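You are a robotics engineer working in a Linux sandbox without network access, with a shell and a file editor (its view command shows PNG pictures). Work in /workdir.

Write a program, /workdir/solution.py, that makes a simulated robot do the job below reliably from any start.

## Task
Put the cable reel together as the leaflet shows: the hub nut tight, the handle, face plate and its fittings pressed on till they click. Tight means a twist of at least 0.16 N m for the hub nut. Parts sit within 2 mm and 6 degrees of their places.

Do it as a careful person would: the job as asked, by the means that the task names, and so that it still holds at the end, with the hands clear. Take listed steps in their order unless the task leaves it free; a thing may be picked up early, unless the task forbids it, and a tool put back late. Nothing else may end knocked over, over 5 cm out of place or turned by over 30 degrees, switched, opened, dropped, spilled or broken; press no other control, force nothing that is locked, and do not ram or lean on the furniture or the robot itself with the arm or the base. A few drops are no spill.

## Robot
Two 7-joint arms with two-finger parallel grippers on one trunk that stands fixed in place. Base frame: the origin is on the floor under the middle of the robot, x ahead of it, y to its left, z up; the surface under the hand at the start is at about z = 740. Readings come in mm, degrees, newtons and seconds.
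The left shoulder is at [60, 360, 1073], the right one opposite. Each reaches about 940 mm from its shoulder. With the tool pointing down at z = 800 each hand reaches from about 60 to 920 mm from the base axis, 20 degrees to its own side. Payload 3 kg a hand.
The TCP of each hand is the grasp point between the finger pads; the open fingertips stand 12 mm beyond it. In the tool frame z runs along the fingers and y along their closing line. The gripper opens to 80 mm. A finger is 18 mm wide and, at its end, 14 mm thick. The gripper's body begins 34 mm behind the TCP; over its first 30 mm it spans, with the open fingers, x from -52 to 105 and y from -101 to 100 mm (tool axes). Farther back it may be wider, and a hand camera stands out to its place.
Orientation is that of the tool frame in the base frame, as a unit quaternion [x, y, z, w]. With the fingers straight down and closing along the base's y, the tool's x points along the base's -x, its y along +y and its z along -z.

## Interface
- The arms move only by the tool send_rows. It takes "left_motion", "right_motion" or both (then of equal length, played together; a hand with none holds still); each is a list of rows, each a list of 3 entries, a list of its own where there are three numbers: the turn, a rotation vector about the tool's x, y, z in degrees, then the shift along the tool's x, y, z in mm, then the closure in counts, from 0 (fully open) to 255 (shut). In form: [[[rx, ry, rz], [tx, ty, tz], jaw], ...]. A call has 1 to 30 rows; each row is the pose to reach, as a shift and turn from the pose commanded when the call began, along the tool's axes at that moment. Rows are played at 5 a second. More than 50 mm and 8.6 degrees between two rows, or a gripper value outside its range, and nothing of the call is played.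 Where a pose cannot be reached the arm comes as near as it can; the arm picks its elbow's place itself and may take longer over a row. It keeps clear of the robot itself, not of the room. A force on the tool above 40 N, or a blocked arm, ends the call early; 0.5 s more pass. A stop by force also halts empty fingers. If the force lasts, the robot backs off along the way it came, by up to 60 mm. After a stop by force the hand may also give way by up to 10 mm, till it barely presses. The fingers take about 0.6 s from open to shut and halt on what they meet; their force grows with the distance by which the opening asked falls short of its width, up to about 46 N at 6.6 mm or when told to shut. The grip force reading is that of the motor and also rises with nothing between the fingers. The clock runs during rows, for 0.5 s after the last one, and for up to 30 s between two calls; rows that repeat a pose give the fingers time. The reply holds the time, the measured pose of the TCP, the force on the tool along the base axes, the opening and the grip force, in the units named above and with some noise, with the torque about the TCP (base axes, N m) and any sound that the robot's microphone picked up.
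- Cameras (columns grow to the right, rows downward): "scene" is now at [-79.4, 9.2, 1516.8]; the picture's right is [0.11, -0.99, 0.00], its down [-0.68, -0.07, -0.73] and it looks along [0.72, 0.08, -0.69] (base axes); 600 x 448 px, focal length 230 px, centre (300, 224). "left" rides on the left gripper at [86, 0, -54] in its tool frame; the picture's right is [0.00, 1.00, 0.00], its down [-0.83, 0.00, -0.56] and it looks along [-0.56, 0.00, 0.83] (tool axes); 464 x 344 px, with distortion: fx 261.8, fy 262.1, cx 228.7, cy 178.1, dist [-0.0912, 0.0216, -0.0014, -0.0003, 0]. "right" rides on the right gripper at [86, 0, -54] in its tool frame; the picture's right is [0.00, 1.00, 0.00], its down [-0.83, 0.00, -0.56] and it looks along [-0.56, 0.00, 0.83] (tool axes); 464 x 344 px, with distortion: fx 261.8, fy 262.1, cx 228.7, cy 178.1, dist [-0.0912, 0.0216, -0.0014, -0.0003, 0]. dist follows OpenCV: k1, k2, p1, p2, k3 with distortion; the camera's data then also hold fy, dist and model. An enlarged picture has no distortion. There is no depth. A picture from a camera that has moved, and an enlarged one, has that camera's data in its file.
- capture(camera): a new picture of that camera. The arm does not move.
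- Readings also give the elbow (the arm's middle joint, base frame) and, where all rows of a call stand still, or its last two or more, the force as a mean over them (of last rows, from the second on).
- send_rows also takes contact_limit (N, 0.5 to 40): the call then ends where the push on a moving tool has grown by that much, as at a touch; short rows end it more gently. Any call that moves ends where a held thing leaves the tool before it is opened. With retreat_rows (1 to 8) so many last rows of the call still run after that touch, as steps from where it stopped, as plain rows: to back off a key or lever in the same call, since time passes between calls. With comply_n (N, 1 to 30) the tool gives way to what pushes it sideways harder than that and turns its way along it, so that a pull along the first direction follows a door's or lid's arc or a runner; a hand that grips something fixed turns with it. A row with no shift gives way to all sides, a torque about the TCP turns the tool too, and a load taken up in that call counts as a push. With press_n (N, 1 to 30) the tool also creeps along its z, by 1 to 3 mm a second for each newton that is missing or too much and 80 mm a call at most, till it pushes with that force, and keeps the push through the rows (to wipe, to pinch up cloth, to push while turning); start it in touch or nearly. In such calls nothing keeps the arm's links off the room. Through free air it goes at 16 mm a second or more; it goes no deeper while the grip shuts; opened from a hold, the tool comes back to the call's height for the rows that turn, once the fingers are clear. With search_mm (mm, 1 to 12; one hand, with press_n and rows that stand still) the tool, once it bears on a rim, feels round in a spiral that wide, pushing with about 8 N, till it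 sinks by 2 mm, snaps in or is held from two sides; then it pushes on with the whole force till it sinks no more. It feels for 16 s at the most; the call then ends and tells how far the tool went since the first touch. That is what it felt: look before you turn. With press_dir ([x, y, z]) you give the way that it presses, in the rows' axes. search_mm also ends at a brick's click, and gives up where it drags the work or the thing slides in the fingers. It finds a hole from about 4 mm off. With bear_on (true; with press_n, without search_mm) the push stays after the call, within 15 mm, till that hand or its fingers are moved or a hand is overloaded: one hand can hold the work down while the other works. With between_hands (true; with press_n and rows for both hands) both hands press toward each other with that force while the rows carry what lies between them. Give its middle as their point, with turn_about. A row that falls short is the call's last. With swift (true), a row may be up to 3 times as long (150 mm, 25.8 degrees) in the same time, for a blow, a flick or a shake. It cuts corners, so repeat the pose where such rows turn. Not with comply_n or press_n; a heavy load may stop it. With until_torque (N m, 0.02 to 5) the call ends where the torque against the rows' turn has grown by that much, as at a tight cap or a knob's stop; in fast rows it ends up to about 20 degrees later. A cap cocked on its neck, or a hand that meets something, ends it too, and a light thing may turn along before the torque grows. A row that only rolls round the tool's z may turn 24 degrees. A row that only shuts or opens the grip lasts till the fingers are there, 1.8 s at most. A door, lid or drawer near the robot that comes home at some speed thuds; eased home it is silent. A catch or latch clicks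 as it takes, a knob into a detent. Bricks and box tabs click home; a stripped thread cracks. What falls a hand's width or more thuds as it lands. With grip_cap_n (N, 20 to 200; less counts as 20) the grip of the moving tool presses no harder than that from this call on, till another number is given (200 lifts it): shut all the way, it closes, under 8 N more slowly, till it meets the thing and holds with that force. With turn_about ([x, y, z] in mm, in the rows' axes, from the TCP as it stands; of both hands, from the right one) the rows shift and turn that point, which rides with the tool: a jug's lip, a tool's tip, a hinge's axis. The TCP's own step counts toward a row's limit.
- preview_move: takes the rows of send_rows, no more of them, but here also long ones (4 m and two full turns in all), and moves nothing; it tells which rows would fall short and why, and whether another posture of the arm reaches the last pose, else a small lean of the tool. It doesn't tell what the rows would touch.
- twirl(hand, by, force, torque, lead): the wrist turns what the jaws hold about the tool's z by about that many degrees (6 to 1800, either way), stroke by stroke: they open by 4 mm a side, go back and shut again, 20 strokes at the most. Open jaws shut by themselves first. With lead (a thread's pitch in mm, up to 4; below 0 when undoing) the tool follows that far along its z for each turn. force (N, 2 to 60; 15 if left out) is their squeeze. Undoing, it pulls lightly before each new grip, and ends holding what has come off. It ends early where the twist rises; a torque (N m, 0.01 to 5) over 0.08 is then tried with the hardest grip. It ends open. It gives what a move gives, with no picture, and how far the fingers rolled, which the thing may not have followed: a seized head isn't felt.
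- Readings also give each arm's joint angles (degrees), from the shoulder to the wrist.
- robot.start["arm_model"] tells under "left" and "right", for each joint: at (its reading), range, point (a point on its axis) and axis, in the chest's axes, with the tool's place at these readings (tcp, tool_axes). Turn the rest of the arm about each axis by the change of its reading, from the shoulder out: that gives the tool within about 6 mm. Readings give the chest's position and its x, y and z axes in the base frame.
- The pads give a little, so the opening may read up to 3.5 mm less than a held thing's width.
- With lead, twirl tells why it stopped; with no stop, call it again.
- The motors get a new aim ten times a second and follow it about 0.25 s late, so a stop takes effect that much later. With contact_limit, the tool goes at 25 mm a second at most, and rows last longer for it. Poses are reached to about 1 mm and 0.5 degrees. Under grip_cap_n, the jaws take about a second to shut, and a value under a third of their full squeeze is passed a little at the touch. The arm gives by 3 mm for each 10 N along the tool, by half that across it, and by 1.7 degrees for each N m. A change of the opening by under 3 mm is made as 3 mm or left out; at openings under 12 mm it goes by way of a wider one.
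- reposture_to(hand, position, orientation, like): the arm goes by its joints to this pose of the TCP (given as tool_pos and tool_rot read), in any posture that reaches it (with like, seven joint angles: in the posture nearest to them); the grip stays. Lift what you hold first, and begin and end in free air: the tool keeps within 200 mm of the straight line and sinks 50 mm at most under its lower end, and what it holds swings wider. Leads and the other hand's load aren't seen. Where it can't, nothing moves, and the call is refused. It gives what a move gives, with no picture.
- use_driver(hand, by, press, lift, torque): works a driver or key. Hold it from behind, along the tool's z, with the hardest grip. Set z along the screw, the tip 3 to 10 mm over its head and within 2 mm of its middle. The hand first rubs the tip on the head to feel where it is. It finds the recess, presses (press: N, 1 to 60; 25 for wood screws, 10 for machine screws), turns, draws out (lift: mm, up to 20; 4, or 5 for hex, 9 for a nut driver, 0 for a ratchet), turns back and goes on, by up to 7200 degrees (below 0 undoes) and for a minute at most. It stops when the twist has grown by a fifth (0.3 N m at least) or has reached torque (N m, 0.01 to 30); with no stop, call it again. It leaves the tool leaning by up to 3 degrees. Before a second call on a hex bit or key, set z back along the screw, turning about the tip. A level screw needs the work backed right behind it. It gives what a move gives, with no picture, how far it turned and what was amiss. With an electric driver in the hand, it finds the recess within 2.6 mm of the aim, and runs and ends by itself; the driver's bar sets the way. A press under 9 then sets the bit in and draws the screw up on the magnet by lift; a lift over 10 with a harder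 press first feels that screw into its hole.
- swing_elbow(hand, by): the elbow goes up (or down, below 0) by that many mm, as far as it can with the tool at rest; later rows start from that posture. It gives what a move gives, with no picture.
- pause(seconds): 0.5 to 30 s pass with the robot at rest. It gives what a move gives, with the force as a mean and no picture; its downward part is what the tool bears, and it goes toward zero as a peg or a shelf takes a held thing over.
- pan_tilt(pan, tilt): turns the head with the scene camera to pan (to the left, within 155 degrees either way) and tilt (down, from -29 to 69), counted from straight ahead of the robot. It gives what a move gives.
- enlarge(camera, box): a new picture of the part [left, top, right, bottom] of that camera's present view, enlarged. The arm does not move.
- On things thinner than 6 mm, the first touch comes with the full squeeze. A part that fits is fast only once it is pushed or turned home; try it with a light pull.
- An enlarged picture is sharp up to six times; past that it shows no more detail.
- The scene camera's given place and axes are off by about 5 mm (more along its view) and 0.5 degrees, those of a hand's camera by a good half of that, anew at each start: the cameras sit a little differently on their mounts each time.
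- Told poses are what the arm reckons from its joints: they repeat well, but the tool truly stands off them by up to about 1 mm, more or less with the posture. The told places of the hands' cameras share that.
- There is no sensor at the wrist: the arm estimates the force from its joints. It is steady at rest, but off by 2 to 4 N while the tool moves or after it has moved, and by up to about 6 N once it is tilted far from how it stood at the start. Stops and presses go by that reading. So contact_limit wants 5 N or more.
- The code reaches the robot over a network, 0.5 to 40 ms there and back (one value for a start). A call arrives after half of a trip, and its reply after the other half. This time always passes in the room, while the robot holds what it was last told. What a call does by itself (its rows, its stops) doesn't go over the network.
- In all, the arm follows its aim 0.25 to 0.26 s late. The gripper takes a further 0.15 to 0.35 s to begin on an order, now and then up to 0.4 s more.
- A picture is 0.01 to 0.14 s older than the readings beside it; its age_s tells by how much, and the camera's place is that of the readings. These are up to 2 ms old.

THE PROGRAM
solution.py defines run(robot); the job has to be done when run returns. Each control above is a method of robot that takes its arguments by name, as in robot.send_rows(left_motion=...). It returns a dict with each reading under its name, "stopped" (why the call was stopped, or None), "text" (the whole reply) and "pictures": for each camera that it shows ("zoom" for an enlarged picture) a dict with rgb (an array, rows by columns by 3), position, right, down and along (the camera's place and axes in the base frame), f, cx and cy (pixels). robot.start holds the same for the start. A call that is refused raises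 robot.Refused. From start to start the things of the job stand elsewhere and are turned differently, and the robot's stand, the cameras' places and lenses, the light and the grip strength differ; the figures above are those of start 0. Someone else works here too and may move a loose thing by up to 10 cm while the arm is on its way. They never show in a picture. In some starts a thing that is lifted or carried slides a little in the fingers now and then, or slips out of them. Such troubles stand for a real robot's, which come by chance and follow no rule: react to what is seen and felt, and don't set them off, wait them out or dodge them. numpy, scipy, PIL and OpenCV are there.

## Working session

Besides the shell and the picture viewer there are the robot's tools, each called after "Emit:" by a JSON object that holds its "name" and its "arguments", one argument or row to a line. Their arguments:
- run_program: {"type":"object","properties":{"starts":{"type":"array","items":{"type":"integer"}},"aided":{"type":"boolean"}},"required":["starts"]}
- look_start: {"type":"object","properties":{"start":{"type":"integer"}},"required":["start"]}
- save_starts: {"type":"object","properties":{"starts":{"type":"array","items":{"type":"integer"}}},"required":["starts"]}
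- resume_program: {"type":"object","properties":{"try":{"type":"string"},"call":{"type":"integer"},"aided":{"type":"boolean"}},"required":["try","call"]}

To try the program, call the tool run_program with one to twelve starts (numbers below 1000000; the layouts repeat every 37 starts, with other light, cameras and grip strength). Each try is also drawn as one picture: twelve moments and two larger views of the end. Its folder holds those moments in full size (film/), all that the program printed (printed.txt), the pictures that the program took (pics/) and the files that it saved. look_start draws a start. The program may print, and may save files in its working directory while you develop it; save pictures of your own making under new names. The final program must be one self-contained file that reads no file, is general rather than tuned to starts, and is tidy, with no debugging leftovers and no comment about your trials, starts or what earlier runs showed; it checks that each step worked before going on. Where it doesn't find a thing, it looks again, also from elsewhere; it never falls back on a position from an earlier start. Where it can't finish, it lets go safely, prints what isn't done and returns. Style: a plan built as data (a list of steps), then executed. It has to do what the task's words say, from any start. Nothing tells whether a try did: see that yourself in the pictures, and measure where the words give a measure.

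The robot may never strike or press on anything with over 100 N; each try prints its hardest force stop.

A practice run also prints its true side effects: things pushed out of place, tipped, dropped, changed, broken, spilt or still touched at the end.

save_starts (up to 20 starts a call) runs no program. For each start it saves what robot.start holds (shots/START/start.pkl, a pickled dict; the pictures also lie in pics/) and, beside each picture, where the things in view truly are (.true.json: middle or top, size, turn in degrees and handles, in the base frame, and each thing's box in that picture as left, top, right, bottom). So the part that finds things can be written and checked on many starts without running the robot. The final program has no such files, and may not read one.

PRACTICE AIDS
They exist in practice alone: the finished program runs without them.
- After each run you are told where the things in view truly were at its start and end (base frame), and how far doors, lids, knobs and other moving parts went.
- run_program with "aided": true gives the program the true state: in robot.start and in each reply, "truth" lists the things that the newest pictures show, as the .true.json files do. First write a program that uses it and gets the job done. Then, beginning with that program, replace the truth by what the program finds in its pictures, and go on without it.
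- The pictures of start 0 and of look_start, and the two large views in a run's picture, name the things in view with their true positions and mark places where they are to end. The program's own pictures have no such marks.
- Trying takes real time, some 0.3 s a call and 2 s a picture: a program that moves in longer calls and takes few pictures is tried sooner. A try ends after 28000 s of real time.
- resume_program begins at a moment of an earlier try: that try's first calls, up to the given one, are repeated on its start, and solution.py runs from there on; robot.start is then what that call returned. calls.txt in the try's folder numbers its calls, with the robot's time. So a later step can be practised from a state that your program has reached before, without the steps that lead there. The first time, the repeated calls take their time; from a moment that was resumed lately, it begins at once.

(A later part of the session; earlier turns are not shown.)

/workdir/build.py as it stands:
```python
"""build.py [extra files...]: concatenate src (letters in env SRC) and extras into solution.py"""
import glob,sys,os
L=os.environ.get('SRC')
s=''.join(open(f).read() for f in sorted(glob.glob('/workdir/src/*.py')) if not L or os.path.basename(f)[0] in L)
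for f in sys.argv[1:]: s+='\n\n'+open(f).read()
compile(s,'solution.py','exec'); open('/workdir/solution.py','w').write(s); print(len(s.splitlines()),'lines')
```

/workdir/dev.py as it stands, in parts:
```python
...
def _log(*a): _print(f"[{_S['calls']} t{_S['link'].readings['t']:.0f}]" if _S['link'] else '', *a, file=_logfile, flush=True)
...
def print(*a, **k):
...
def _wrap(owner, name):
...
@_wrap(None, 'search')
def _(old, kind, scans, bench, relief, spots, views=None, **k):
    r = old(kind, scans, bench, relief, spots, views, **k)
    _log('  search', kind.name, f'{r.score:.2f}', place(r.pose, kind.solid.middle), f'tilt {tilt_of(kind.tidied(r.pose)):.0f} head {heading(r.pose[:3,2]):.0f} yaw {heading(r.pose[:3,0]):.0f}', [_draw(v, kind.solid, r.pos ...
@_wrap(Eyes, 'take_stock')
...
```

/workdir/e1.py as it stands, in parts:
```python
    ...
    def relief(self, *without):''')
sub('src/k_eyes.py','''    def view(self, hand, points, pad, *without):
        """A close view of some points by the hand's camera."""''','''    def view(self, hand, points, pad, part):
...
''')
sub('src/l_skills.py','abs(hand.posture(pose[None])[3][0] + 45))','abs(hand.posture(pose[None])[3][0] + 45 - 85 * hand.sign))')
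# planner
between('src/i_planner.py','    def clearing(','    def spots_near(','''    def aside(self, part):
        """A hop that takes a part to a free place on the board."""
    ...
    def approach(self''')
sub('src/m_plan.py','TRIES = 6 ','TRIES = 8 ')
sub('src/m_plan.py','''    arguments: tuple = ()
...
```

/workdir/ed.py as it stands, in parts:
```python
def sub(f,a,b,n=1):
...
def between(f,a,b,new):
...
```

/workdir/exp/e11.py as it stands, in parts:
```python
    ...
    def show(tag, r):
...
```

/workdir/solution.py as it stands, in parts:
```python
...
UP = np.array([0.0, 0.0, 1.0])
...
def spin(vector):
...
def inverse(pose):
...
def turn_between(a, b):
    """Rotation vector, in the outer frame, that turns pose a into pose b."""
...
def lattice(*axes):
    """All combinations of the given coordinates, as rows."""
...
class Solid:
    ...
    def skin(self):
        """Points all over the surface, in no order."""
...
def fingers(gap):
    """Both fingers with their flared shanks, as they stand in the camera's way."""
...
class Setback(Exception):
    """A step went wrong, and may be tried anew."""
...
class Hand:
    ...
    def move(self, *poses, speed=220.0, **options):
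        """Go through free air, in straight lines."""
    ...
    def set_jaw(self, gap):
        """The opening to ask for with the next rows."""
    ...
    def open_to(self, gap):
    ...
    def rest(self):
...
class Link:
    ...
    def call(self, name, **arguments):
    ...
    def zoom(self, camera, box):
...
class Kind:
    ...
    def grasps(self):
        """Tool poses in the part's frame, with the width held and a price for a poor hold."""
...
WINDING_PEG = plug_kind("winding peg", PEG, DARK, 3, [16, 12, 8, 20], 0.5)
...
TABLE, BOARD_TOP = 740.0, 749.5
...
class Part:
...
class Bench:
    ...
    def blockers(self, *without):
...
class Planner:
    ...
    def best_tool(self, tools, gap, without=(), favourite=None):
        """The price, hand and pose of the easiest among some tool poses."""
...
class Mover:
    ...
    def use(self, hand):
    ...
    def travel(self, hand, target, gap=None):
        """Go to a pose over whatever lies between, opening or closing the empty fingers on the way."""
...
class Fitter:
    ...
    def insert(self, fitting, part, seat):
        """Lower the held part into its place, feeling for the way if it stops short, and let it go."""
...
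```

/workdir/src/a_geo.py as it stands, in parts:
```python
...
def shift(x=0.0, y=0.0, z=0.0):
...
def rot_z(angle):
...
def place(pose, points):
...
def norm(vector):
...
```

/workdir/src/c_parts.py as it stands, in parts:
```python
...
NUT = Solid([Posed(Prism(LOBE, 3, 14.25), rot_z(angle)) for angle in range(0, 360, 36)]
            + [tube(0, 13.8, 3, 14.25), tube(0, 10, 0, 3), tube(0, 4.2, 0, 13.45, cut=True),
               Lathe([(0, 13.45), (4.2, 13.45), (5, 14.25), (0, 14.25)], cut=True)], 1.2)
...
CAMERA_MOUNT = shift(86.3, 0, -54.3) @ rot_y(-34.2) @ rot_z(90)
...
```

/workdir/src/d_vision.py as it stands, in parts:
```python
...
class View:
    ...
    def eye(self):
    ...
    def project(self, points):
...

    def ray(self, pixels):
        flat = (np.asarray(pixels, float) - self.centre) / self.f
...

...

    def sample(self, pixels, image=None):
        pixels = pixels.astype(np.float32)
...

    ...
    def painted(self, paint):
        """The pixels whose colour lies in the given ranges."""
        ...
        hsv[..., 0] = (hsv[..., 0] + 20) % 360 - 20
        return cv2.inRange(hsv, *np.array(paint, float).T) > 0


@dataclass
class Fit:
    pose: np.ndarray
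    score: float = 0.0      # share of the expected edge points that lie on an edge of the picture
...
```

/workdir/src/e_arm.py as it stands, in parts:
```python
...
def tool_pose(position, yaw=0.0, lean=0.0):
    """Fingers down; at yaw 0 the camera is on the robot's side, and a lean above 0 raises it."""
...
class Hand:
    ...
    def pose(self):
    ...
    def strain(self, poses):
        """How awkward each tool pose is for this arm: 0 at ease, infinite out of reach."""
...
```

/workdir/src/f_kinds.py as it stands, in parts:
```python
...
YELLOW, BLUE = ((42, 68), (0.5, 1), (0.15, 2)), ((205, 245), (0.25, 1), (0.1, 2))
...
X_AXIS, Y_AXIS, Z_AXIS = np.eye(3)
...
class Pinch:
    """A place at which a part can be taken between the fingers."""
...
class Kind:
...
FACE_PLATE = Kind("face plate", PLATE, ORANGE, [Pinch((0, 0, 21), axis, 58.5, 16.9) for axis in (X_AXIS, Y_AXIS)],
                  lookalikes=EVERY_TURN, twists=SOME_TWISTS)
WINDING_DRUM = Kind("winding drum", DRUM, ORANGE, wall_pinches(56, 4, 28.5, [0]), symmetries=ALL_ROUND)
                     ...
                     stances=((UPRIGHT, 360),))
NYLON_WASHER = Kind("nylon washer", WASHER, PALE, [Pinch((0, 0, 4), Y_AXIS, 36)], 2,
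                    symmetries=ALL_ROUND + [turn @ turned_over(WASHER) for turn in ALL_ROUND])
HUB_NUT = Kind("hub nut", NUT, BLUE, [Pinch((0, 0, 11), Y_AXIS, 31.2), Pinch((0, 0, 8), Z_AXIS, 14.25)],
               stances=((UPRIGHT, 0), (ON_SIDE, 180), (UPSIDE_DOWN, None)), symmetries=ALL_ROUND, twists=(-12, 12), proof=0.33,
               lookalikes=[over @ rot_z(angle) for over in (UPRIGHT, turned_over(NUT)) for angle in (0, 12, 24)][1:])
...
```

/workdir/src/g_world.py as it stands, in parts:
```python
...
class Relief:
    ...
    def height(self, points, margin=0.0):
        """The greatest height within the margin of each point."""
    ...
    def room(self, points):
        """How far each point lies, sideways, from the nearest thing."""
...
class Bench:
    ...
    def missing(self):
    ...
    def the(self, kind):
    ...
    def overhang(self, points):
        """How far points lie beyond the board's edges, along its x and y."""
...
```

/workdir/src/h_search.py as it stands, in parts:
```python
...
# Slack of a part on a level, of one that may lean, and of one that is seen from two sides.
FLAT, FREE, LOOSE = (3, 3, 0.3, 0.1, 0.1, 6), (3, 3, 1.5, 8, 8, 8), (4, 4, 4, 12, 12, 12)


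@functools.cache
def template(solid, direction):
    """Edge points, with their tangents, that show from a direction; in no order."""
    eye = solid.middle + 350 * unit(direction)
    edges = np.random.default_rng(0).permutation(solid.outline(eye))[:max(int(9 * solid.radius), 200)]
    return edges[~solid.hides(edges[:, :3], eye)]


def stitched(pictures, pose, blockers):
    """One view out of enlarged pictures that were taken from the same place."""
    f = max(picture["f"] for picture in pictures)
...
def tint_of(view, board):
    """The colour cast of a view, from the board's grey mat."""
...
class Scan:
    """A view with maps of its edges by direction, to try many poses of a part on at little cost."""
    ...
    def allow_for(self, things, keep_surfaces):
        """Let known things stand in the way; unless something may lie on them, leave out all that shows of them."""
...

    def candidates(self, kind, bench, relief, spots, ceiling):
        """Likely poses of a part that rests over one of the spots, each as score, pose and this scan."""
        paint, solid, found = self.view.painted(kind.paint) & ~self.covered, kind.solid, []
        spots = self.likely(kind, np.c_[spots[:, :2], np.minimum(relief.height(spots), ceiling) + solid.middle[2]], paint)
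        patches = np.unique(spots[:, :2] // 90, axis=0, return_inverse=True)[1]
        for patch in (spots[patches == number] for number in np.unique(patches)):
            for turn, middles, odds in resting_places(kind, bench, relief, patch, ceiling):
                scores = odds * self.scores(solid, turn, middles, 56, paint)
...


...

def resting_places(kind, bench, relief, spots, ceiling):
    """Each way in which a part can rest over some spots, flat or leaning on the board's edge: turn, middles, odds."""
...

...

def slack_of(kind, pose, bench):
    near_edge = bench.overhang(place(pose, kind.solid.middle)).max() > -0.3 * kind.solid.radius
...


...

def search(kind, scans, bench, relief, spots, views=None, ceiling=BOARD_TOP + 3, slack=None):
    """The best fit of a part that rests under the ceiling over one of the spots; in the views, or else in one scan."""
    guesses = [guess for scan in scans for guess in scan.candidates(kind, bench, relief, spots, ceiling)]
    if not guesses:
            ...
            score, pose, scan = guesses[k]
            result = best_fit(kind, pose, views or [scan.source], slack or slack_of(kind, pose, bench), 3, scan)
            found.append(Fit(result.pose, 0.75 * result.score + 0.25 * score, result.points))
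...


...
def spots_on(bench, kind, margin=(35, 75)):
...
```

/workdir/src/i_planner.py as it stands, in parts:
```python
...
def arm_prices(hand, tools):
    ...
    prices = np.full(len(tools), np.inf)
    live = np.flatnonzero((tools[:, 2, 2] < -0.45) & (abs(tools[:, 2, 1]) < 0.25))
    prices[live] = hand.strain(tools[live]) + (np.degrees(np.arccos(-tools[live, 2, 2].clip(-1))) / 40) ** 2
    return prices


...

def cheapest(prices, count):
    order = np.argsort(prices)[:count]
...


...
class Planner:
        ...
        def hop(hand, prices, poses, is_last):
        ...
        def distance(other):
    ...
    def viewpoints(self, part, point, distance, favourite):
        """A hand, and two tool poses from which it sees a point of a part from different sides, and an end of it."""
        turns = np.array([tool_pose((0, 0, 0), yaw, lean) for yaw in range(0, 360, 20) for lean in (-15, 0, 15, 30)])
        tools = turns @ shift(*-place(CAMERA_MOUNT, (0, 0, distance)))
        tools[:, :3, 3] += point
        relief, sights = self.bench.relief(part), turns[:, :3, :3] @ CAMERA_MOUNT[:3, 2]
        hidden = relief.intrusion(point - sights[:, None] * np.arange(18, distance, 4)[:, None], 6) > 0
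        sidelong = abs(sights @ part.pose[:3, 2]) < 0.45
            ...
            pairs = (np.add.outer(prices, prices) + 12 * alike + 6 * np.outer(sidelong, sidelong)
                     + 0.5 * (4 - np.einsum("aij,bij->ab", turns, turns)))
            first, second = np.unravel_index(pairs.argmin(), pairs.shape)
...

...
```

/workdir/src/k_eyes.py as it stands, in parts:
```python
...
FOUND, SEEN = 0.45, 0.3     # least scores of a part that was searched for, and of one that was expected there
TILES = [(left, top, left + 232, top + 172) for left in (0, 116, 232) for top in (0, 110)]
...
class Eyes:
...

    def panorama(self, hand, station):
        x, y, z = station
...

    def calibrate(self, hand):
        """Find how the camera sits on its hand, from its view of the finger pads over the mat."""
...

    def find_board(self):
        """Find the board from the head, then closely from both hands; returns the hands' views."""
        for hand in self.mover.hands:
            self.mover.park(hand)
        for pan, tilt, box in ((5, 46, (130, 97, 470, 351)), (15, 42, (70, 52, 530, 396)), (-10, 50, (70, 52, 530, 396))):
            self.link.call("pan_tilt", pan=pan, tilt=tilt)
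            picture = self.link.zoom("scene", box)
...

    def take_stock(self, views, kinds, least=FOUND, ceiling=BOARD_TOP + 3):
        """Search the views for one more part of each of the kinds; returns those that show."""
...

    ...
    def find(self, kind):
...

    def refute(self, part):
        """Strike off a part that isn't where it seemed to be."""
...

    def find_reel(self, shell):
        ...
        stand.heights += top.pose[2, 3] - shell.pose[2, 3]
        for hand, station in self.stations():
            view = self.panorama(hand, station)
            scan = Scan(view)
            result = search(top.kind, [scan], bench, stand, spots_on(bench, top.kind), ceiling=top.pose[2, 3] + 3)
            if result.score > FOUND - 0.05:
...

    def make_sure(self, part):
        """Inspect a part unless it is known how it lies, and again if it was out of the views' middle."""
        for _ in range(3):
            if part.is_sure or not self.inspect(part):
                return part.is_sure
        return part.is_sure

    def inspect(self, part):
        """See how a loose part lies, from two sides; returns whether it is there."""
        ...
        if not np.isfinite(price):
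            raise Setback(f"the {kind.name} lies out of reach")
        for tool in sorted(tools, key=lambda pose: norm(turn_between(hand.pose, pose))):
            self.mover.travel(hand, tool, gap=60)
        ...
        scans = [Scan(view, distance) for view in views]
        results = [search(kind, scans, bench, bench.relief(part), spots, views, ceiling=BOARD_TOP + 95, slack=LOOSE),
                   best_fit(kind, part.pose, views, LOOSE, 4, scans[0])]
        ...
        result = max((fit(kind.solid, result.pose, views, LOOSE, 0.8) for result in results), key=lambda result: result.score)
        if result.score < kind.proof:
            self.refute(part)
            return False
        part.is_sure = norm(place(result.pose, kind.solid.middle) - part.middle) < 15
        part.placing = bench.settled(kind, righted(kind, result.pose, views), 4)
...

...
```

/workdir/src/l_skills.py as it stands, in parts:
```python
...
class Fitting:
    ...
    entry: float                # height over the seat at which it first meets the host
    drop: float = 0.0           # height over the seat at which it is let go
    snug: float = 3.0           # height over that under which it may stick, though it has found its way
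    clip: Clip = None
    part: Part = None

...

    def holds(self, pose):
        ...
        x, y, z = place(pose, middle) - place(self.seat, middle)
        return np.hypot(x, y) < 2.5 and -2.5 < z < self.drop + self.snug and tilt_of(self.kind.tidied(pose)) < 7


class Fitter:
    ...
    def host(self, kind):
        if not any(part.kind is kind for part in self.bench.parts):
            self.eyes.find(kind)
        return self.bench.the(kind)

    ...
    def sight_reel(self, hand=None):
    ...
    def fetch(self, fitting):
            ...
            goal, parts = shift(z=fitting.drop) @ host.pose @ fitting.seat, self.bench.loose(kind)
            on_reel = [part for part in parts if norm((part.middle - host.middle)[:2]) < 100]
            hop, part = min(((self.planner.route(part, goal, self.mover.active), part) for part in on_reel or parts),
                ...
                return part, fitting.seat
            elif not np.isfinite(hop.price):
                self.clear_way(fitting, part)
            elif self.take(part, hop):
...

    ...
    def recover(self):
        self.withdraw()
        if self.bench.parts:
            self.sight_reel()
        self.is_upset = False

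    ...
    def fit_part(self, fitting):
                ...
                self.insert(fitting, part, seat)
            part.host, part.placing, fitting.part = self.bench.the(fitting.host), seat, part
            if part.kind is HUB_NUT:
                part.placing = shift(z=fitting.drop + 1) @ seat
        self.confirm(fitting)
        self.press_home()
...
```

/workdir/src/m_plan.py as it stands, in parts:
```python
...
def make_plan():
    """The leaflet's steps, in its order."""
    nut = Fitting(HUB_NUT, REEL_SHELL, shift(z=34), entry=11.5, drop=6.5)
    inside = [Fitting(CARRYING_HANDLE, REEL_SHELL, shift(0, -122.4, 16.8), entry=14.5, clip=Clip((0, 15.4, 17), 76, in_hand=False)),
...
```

```bash
cd /workdir && cat ed.py && cp -r src w/src_ctx6_start
python - <<'EOF'
from ed import sub, between
# --- fittings
sub('l_skills.py', '''    drop: float = 0.0           # height over the seat at which it is let go
''', '''    drop: float = 0.0           # height over the seat at which it is let go
    perch: float = 0.0          # height over the seat at which it then stays
''')
sub('l_skills.py', "    snug: float = 3.0           # height over that under which it may stick, though it has found its way", "    snug: float = 3.0           # how much higher it may stick, though it has found its way")
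sub('l_skills.py', "-2.5 < z < self.drop + self.snug and", "-2.5 < z < self.perch + self.snug and")
sub('l_skills.py', '''            part.host, part.placing, fitting.part = self.bench.the(fitting.host), seat, part
            if part.kind is HUB_NUT:
                part.placing = shift(z=fitting.drop + 1) @ seat
''', '''            part.host, part.placing, fitting.part = self.bench.the(fitting.host), shift(z=fitting.perch) @ seat, part
''')
sub('m_plan.py', "entry=11.5, drop=6.5)", "entry=11.5, drop=6.5, perch=7.5)")
sub('l_skills.py', '''                self.eyes.find(kind)
            goal, parts''', '''                self.eyes.find(kind, host.pose @ shift(z=fitting.perch) @ fitting.seat)
            goal, parts''')
sub('l_skills.py', "on_reel = [part for part in parts if norm((part.middle - host.middle)[:2]) < 100]",
    "on_reel = [part for part in parts if norm((part.middle - host.pose[:3, 3])[:2]) < 88 + kind.solid.high[0]]")
sub('l_skills.py', '''            elif not np.isfinite(hop.price):
''', '''            elif on_reel and kind is FACE_PLATE:
                self.set_aside(part)
            elif not np.isfinite(hop.price):
''')
sub('l_skills.py', '''        self.withdraw()
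        if self.bench.parts:
            self.sight_reel()
''', '''        """Start afresh, with empty hands and a new look at the reel, unless a large part may have fallen on it."""
        self.withdraw()
        if not {FACE_PLATE, WINDING_DRUM} & set(self.bench.missing()):
            self.sight_reel()
''')
# --- planner
sub('i_planner.py', '''    live = np.flatnonzero((tools[:, 2, 2] < -0.45) & (abs(tools[:, 2, 1]) < 0.25))
    prices[live] = hand.strain(tools[live]) + (np.degrees(np.arccos(-tools[live, 2, 2].clip(-1))) / 40) ** 2
''', '''    live = np.flatnonzero((tools[:, 2, 2] < -0.45) & (abs(tools[:, 2, 1]) < 0.5))
    lean, list_ = np.degrees(np.arccos(-tools[live, 2, 2].clip(-1))), abs(tools[live, 2, 1])
    prices[live] = hand.strain(tools[live]) + (lean / 40) ** 2 + (list_ > 0.25) * 40 * list_
'''.replace('list_', 'slant'))
sub('i_planner.py', '''        turns = np.array([tool_pose((0, 0, 0), yaw, lean) for yaw in range(0, 360, 20) for lean in (-15, 0, 15, 30)])
        tools = turns @ shift(*-place(CAMERA_MOUNT, (0, 0, distance)))
        tools[:, :3, 3] += point
        relief, sights = self.bench.relief(part), turns[:, :3, :3] @ CAMERA_MOUNT[:3, 2]
''', '''        tools = sighting(point, distance, (-15, 0, 15, 30))
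        relief, turns, sights = self.bench.relief(part), tools[:, :3, :3], tools[:, :3, :3] @ CAMERA_MOUNT[:3, 2]
''')
sub('i_planner.py', '0.5 * (4 - np.einsum("aij,bij->ab", turns, turns))', '0.5 * (3 - np.einsum("aij,bij->ab", turns, turns))')
sub('i_planner.py', '''def cheapest(prices, count):''', '''def sighting(point, distance, leans):
    """Tool poses all round, at which the hand's camera looks at a point from a distance."""
    return (np.array([tool_pose(point, yaw, lean) for yaw in range(0, 360, 20) for lean in leans])
            @ shift(*-place(CAMERA_MOUNT, (0, 0, distance))))


def cheapest(prices, count):''')
# --- kinds
sub('f_kinds.py', '[Pinch((0, 0, 4), Y_AXIS, 36)], 2,', '[Pinch((0, 0, 4), Y_AXIS, 36), Pinch((6, 0, 4), Y_AXIS, 36, price=6)], 2,')
sub('f_kinds.py', '''HUB_NUT = Kind("hub nut", NUT, BLUE, [Pinch((0, 0, 11), Y_AXIS, 31.2), Pinch((0, 0, 8), Z_AXIS, 14.25)],''',
'''HUB_NUT = Kind("hub nut", NUT, BLUE,
               [Pinch((0, 0, 11), Y_AXIS, 31.2), Pinch((0, 0, 8), Z_AXIS, 14.25), Pinch((5, 0, 11), Y_AXIS, 31.2, price=8)],''')
# --- search
between('h_search.py', 'def resting_places(', 'def slack_of(', '''def resting_places(kind, bench, relief, spots, ground):
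    """Each way in which a part can rest over some spots on that kind of ground: turn, middles, odds."""
    solid = kind.solid
    hull, step = solid.creases[::len(solid.creases) // 60 + 1, :3] - solid.middle, np.degrees(3.6 / solid.radius)
    turns = [(rot_z(yaw) @ stance, 1.0 if number == 0 or kind.count > 2 else 0.9)
             for number, (stance, period) in enumerate(kind.stances) if period is not None
             for yaw in np.linspace(0, period, int(period / step) + 1, endpoint=False)]
    is_even = min(relief.room(spots).min(), -bench.overhang(spots).max()) > solid.radius

    def dropped(turn, places, points=hull * 0.9, margin=0.0):
        offsets = hull @ turn[:3, :3].T
        return (relief.height(places[:, None] + offsets * (0.9, 0.9, 1)) - offsets[:, 2]).max(1), -offsets[:, 2].min()

''')
EOF
cat ed.py; git -C /workdir status 2>/dev/null | head -3; grep -n "def resting_places" -A22 src/h_search.py | head -40
```

```text
def sub(f,a,b,n=1):
    f=f if '/' in f or f=='dev.py' else 'src/'+f
    s=open(f).read(); assert s.count(a)>=1,(f,a); assert n==0 or s.count(a)==n,(f,a,s.count(a)); open(f,'w').write(s.replace(a,b))
def between(f,a,b,new):
    f=f if '/' in f or f=='dev.py' else 'src/'+f
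    s=open(f).read(); i=s.index(a); j=s.index(b,i) if b else len(s); open(f,'w').write(s[:i]+new+s[j:])
def sub(f,a,b,n=1):
    f=f if '/' in f or f=='dev.py' else 'src/'+f
    s=open(f).read(); assert s.count(a)>=1,(f,a); assert n==0 or s.count(a)==n,(f,a,s.count(a)); open(f,'w').write(s.replace(a,b))
def between(f,a,b,new):
    f=f if '/' in f or f=='dev.py' else 'src/'+f
    s=open(f).read(); i=s.index(a); j=s.index(b,i) if b else len(s); open(f,'w').write(s[:i]+new+s[j:])
164:def resting_places(kind, bench, relief, spots, ground):
165-    """Each way in which a part can rest over some spots on that kind of ground: turn, middles, odds."""
166-    solid = kind.solid
167-    hull, step = solid.creases[::len(solid.creases) // 60 + 1, :3] - solid.middle, np.degrees(3.6 / solid.radius)
168-    turns = [(rot_z(yaw) @ stance, 1.0 if number == 0 or kind.count > 2 else 0.9)
169-             for number, (stance, period) in enumerate(kind.stances) if period is not None
170-             for yaw in np.linspace(0, period, int(period / step) + 1, endpoint=False)]
171-    is_even = min(relief.room(spots).min(), -bench.overhang(spots).max()) > solid.radius
172-
173-    def dropped(turn, places, points=hull * 0.9, margin=0.0):
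174-        offsets = hull @ turn[:3, :3].T
175-        return (relief.height(places[:, None] + offsets * (0.9, 0.9, 1)) - offsets[:, 2]).max(1), -offsets[:, 2].min()
176-
177-def slack_of(kind, pose, bench):
178-    near_edge = bench.overhang(place(pose, kind.solid.middle)).max() > -0.3 * kind.solid.radius
179-    return FREE if near_edge or kind.stance_of(pose)[1] > 3 else FLAT
180-
181-
182-def best_fit(kind, pose, views, slack, reach, scan=None):
183-    """The best fit among a pose and those that look like it; a scan helps to pick from many."""
184-    first = fit(kind.solid, pose, views, slack, reach)
185-    others = [first.pose @ change for change in kind.lookalikes]
186-    if scan is not None and len(others) > 5:
```

```bash
cd /workdir && python - <<'EOF'
from ed import sub, between
between('h_search.py', 'def resting_places(', 'def slack_of(', '''def resting_places(kind, bench, relief, spots, lie):
    """Each way in which a part can rest over some spots, also leaning on the board's edge: turn, middles, odds."""
    solid = kind.solid
    hull, step = solid.creases[::len(solid.creases) // 60 + 1, :3] - solid.middle, np.degrees(3.6 / solid.radius)
    turns = [(rot_z(yaw) @ stance, 1.0 if number == 0 or kind.count > 2 else 0.9)
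             for number, (stance, period) in enumerate(kind.stances) if period is not None
             for yaw in np.linspace(0, period, int(period / step) + 1, endpoint=False)]
    is_even, tilted = min(relief.room(spots).min(), -bench.overhang(spots).max()) > solid.radius, []
    if lie.may_tilt and not is_even:
        hull = np.vstack([hull, solid.skin[:int(2 * solid.radius)] - solid.middle])
        pace, most = (2 * step, 35 + step) if len(turns) < 25 else (3 * step, 27)
        tilts = [tilt for tilt in pace * lattice(range(-9, 10), range(-9, 10), [0]) if 0 < norm(tilt) < most]
        tilted = [(spin(tilt) @ turn, 0.9 * odds) for tilt in tilts for turn, odds in turns]

    def dropped(turn, places):
        offsets = hull @ turn[:3, :3].T
        return (relief.height(places[:, None] + offsets * (0.9, 0.9, 1)) - offsets[:, 2]).max(1), -offsets[:, 2].min()

    for turn, odds in turns + tilted:
        height, rise = dropped(turn, spots[:1] if is_even else spots)
        height = height + np.zeros(len(spots))
        below = height - rise < lie.ceiling
        if below.any():
            yield turn, np.c_[spots[:, :2], height][below], odds
    lean = np.degrees(np.arcsin(min((BOARD_TOP - TABLE) / solid.radius, 0.7)))
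    for axis in range(2) if lean > 15 else ():
        edge = spots[abs(bench.overhang(spots)[:, axis] - 2) < 0.5 * solid.radius]
        if len(edge):
            outward = bench.board[:3, axis] * np.sign((edge[0] - bench.board[:3, 3]) @ bench.board[:3, axis])
            for (turn, odds), angle in itertools.product(turns, (0.8 * lean, 1.3 * lean)):
                turn = spin(angle * np.cross(UP, outward)) @ turn
                height, rise = dropped(turn, edge)
                touches = abs(height - rise - TABLE - 2.1) < 2
                if touches.any():
                    yield turn, np.c_[edge[:, :2], height - 1][touches], odds


''')
sub('h_search.py', '''FLAT, FREE, LOOSE = (3, 3, 0.3, 0.1, 0.1, 6), (3, 3, 1.5, 8, 8, 8), (4, 4, 4, 12, 12, 12)
''', '''FLAT, FREE, LOOSE = (3, 3, 0.3, 0.1, 0.1, 6), (3, 3, 1.5, 8, 8, 8), (4, 4, 4, 12, 12, 12)


@dataclass
class Lie:
    """How a part that is searched for may lie."""
    ceiling: float              # of its lowest point
    slack: tuple = None         # of its fit, if that is the same everywhere
    may_tilt: bool = False


ON_BENCH, ON_THINGS, ANYHOW = Lie(BOARD_TOP + 3), Lie(BOARD_TOP + 95, LOOSE), Lie(BOARD_TOP + 95, LOOSE, may_tilt=True)
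''')
sub('h_search.py', 'def candidates(self, kind, bench, relief, spots, ceiling):', 'def candidates(self, kind, bench, relief, spots, lie):')
sub('h_search.py', 'np.minimum(relief.height(spots), ceiling)', 'np.minimum(relief.height(spots), lie.ceiling)')
sub('h_search.py', 'resting_places(kind, bench, relief, patch, ceiling)', 'resting_places(kind, bench, relief, patch, lie)')
sub('h_search.py', '''def search(kind, scans, bench, relief, spots, views=None, ceiling=BOARD_TOP + 3, slack=None):
    """The best fit of a part that rests under the ceiling over one of the spots; in the views, or else in one scan."""
    guesses = [guess for scan in scans for guess in scan.candidates(kind, bench, relief, spots, ceiling)]''',
'''def search(kind, scans, bench, relief, spots, lie, views=None):
    """The best fit of a part that rests over one of the spots; in the views, or else in one scan."""
    guesses = [guess for scan in scans for guess in scan.candidates(kind, bench, relief, spots, lie)]''')
sub('h_search.py', 'slack or slack_of(kind, pose, bench)', 'lie.slack or slack_of(kind, pose, bench)')
sub('d_vision.py', '''        return cv2.inRange(hsv, *np.array(paint, float).T) > 0
''', '''        return cv2.inRange(hsv, *np.array(paint, float).T) > 0

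    def shows(self, paint, points):
        """Whether a fair share of the points have that colour."""
        return self.sample(self.project(points)[0][None], self.painted(paint).astype(np.float32)).mean() > 0.3
''')
between('d_vision.py', '    def ray(self, pixels):', '    def sample(', '')

between('k_eyes.py', '    def panorama(self', '    def calibrate(', '''    def panorama(self, hand, tool):
        """A wide view by the hand's camera from a pose of the tool."""
        self.mover.use(hand)
        hand.set_jaw(80)
        self.mover.travel(hand, tool)
        hand.rest()
        pictures = [self.link.zoom(hand.side, tile) for tile in TILES]
        view = stitched(pictures, hand.pose @ hand.mount, [(fingers(80), hand.pose)])
        view.tint = hand.tint = tint_of(view, self.bench.board)
        return view

    def stations(self):
        """Hands and poses for views of the whole board."""
        return [(hand, self.bench.board @ tool_pose(np.multiply(station, (1, hand.sign, 1))))
                for station in STATIONS for hand in self.mover.hands]

    def stations_near(self, point):
        """Hands and poses for views around a point: aslant, and from straight above."""
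        options = [self.mover.planner.best_tool(sighting((*point[:2], BOARD_TOP), distance, leans), 80, (), self.mover.active)
                   for distance, leans in ((330, (0, 5)), (300, (25, 35)))]
        return [(hand, tool) for price, hand, tool in options if np.isfinite(price)]

''')
sub('k_eyes.py', '''                for hand in self.mover.hands:
                    self.calibrate(hand)
                    views.append(self.panorama(hand, np.multiply(STATIONS[0], (1, hand.sign, 1))))
''', '''                for hand, tool in self.stations()[:2]:
                    self.calibrate(hand)
                    views.append(self.panorama(hand, tool))
''')
between('k_eyes.py', '    def take_stock(', '    def refute(', '''    def take_stock(self, views, kinds, least=FOUND, lie=ON_BENCH, around=None):
        """Search the views for one more part of each of the kinds; returns those that show."""
        bench, scans, found = self.bench, [Scan(view) for view in views], []
        for kind in kinds:
            for scan in scans:
                scan.allow_for(bench.blockers(), keep_surfaces=lie is not ON_BENCH)
            spots = spots_on(bench, kind)
            if around is not None:
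                spots = spots[np.linalg.norm((spots - around)[:, :2], axis=1) < 110]
            for middle, radius in ([(part.middle, kind.solid.radius) for part in bench.parts if part.kind is kind]
                                   + [(middle, 12) for other, middle in self.refuted if other is kind]):
                spots = spots[np.linalg.norm((spots - middle)[:, :2], axis=1) > radius]
            result = search(kind, scans, bench, bench.relief(), spots, lie)
            if result.score > least:
                is_plain = slack_of(kind, result.pose, bench) is FLAT and result.score > 0.55 and kind is not WINDING_PEG
                found.append(Part(kind, result.pose, is_sure=is_plain and lie is ON_BENCH))
                bench.parts.append(found[-1])
        return found

    def survey(self):
        """Find the board and all parts, from further places as long as some don't show."""
        self.bench.parts.clear()
        self.take_stock(self.find_board(), self.bench.missing())
        for hand, tool in self.stations()[2:]:
            if self.bench.missing():
                self.take_stock([self.panorama(hand, tool)], self.bench.missing())

    def find(self, kind, seat=None):
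        """Look for a part whose place isn't known, until one of the guesses proves true."""
        if not any(self.make_sure(part) for part in self.guesses(kind, seat)):
            self.refuted.clear()
            self.bench.last_seen.pop(kind, None)
            raise Setback(f"the {kind.name} isn't to be seen")

    def guesses(self, kind, seat):
        """Where a part may be: in its seat if it was lost near that, around where it was, elsewhere, on top of things."""
        last, views = self.bench.last_seen.pop(kind, None), []
        if last is not None:
            if seat is not None and norm((last - seat[:3, 3])[:2]) < 70:
                self.bench.parts.append(Part(kind, seat))
                yield self.bench.parts[-1]
                self.refuted.clear()
            for hand, tool in self.stations_near(last):
                views.append(self.panorama(hand, tool))
                yield from self.take_stock(views[-1:], [kind])
            for lie in (ON_THINGS, ANYHOW, ANYHOW):
                yield from self.take_stock(views, [kind], SEEN, lie, last)
        for hand, tool in self.stations():
            views.append(self.panorama(hand, tool))
            yield from self.take_stock(views[-1:], [kind])
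        for lie in 3 * (ON_THINGS, ON_BENCH):
            yield from self.take_stock(views, [kind], SEEN, lie)

''')
sub('k_eyes.py', '''        for hand, station in self.stations():
            view = self.panorama(hand, station)
            scan = Scan(view)
            result = search(top.kind, [scan], bench, stand, spots_on(bench, top.kind), ceiling=top.pose[2, 3] + 3)''',
'''        for hand, tool in self.stations():
            view = self.panorama(hand, tool)
            scan = Scan(view)
            result = search(top.kind, [scan], bench, stand, spots_on(bench, top.kind), Lie(top.pose[2, 3] + 3))''')
sub('k_eyes.py', '''            raise Setback(f"the {kind.name} lies out of reach")
''', '''            self.refute(part)
            return False
''')
sub('k_eyes.py', "spots, views, ceiling=BOARD_TOP + 95, slack=LOOSE),", "spots, ON_THINGS, views),")
sub('k_eyes.py', '''        if result.score < kind.proof:
''', '''        if result.score < kind.proof or not any(view.shows(kind.paint, place(result.pose, kind.solid.core)) for view in views):
''')
sub('dev.py', '''def _(old, kind, scans, bench, relief, spots, views=None, **k):
    r = old(kind, scans, bench, relief, spots, views, **k)
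    _log('  search', kind.name,''', '''def _(old, kind, scans, bench, relief, spots, lie, views=None):
    t = _time.process_time(); r = old(kind, scans, bench, relief, spots, lie, views)
    _log('  search', kind.name, 'anyhow' if lie is ANYHOW else 'things' if lie is ON_THINGS else '', f'{_time.process_time() - t:.0f}s',''')
EOF
cat > inj.py <<'EOF'


# ---- development only: let go of some parts in mid-air, to practise finding them again
import random as _random
_INJ = dict(rng=None, done=set(), share=None)
_ODDS = {'reel shell': 0, 'carrying handle': .35, 'lead guide': .35, 'nylon washer': .3, 'winding drum': .4, 'hub nut': .35, 'face plate': .45,
         'socket module': .45, 'reset cap': .3, 'pilot lens': .3, 'winding peg': .25}
@_wrap(Fitter, 'aim_at')
def _(old, self, part, host, tool):
    rng = _INJ['rng'] = _INJ['rng'] or _random.Random(repr(self.link.robot.start['left_tool_pos']) + repr(self.link.robot.start['pictures']['left']['f']))
    key = (part.kind.name, sum(p.kind is part.kind and p.host is not None for p in self.bench.parts))
    if key not in _INJ['done']:
        _INJ['done'].add(key)
        if rng.random() < _ODDS[part.kind.name]:
            _INJ['share'] = rng.uniform(0.4, 1.0)
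    try: return old(self, part, host, tool)
    finally: _INJ['share'] = None
@_wrap(Hand, 'play')
def _(old, self, poses, **options):
    if _INJ['share'] and len(poses) > 4 and norm((poses[-1] - self.aim)[:2, 3]) > 50 and len(poses) <= 30:
        k, _INJ['share'] = max(int(_INJ['share'] * (len(poses) - 1)) - 2, 0), None
        back, gap = inverse(self.aim), self.gap
        rows = [[turn_between(np.eye(4), back @ p).tolist(), (back @ p)[:3, 3].tolist(), self.jaw if n < k else max(int(255 * (1 - (gap + 16) / 80)), 0)]
                for n, p in enumerate(poses[:k + 4])]
        self.link.call('send_rows', **{f'{self.side}_motion': rows}); self.aim = self.pose
        _log('LET GO at', self.pose[:3, 3])
        self.move(shift(z=25) @ self.aim); self.open_to(0)
        return 'let go'
    return old(self, poses, **options)
EOF
grep -n "on_level\|\.ray(" src/*.py dev.py dv.py tfind.py; python build.py dev.py inj.py && python -c "
import os; os.chdir('/tmp')
import sys; sys.path.insert(0,'/workdir')
import solution as s
for k in s.KINDS: print(k.name, len(k.grasps[0]), round(k.solid.radius,1), len(k.solid.core))
"
```

```text
2464 lines
reel shell 1257 119.2 20
face plate 117 94.2 20
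winding drum 58 79.8 20
carrying handle 118 59.0 20
socket module 132 43.2 20
hub nut 462 17.3 20
nylon washer 132 18.3 20
reset cap 264 9.7 20
pilot lens 264 9.7 20
lead guide 264 29.6 20
winding peg 858 13.9 20
```

```bash
cd /workdir && python - <<'EOF'
from ed import sub, between
between('k_eyes.py', '    def make_sure(', '    def inspect(', '''    def make_sure(self, part):
        """Inspect a part as long as it isn't well known how it lies; returns whether it is there."""
        return all(part.is_sure or self.inspect(part) for _ in range(3))

''')
sub('k_eyes.py', '''        if not any(self.make_sure(part) for part in self.guesses(kind, seat)):
            self.refuted.clear()
            self.bench.last_seen.pop(kind, None)
            raise''', '''        is_found = any(self.make_sure(part) for part in self.guesses(kind, seat))
        self.bench.last_seen.pop(kind, None)
        if not is_found:
            self.refuted.clear()
            raise''')
EOF
python build.py dev.py inj.py
```

```text
2462 lines
```

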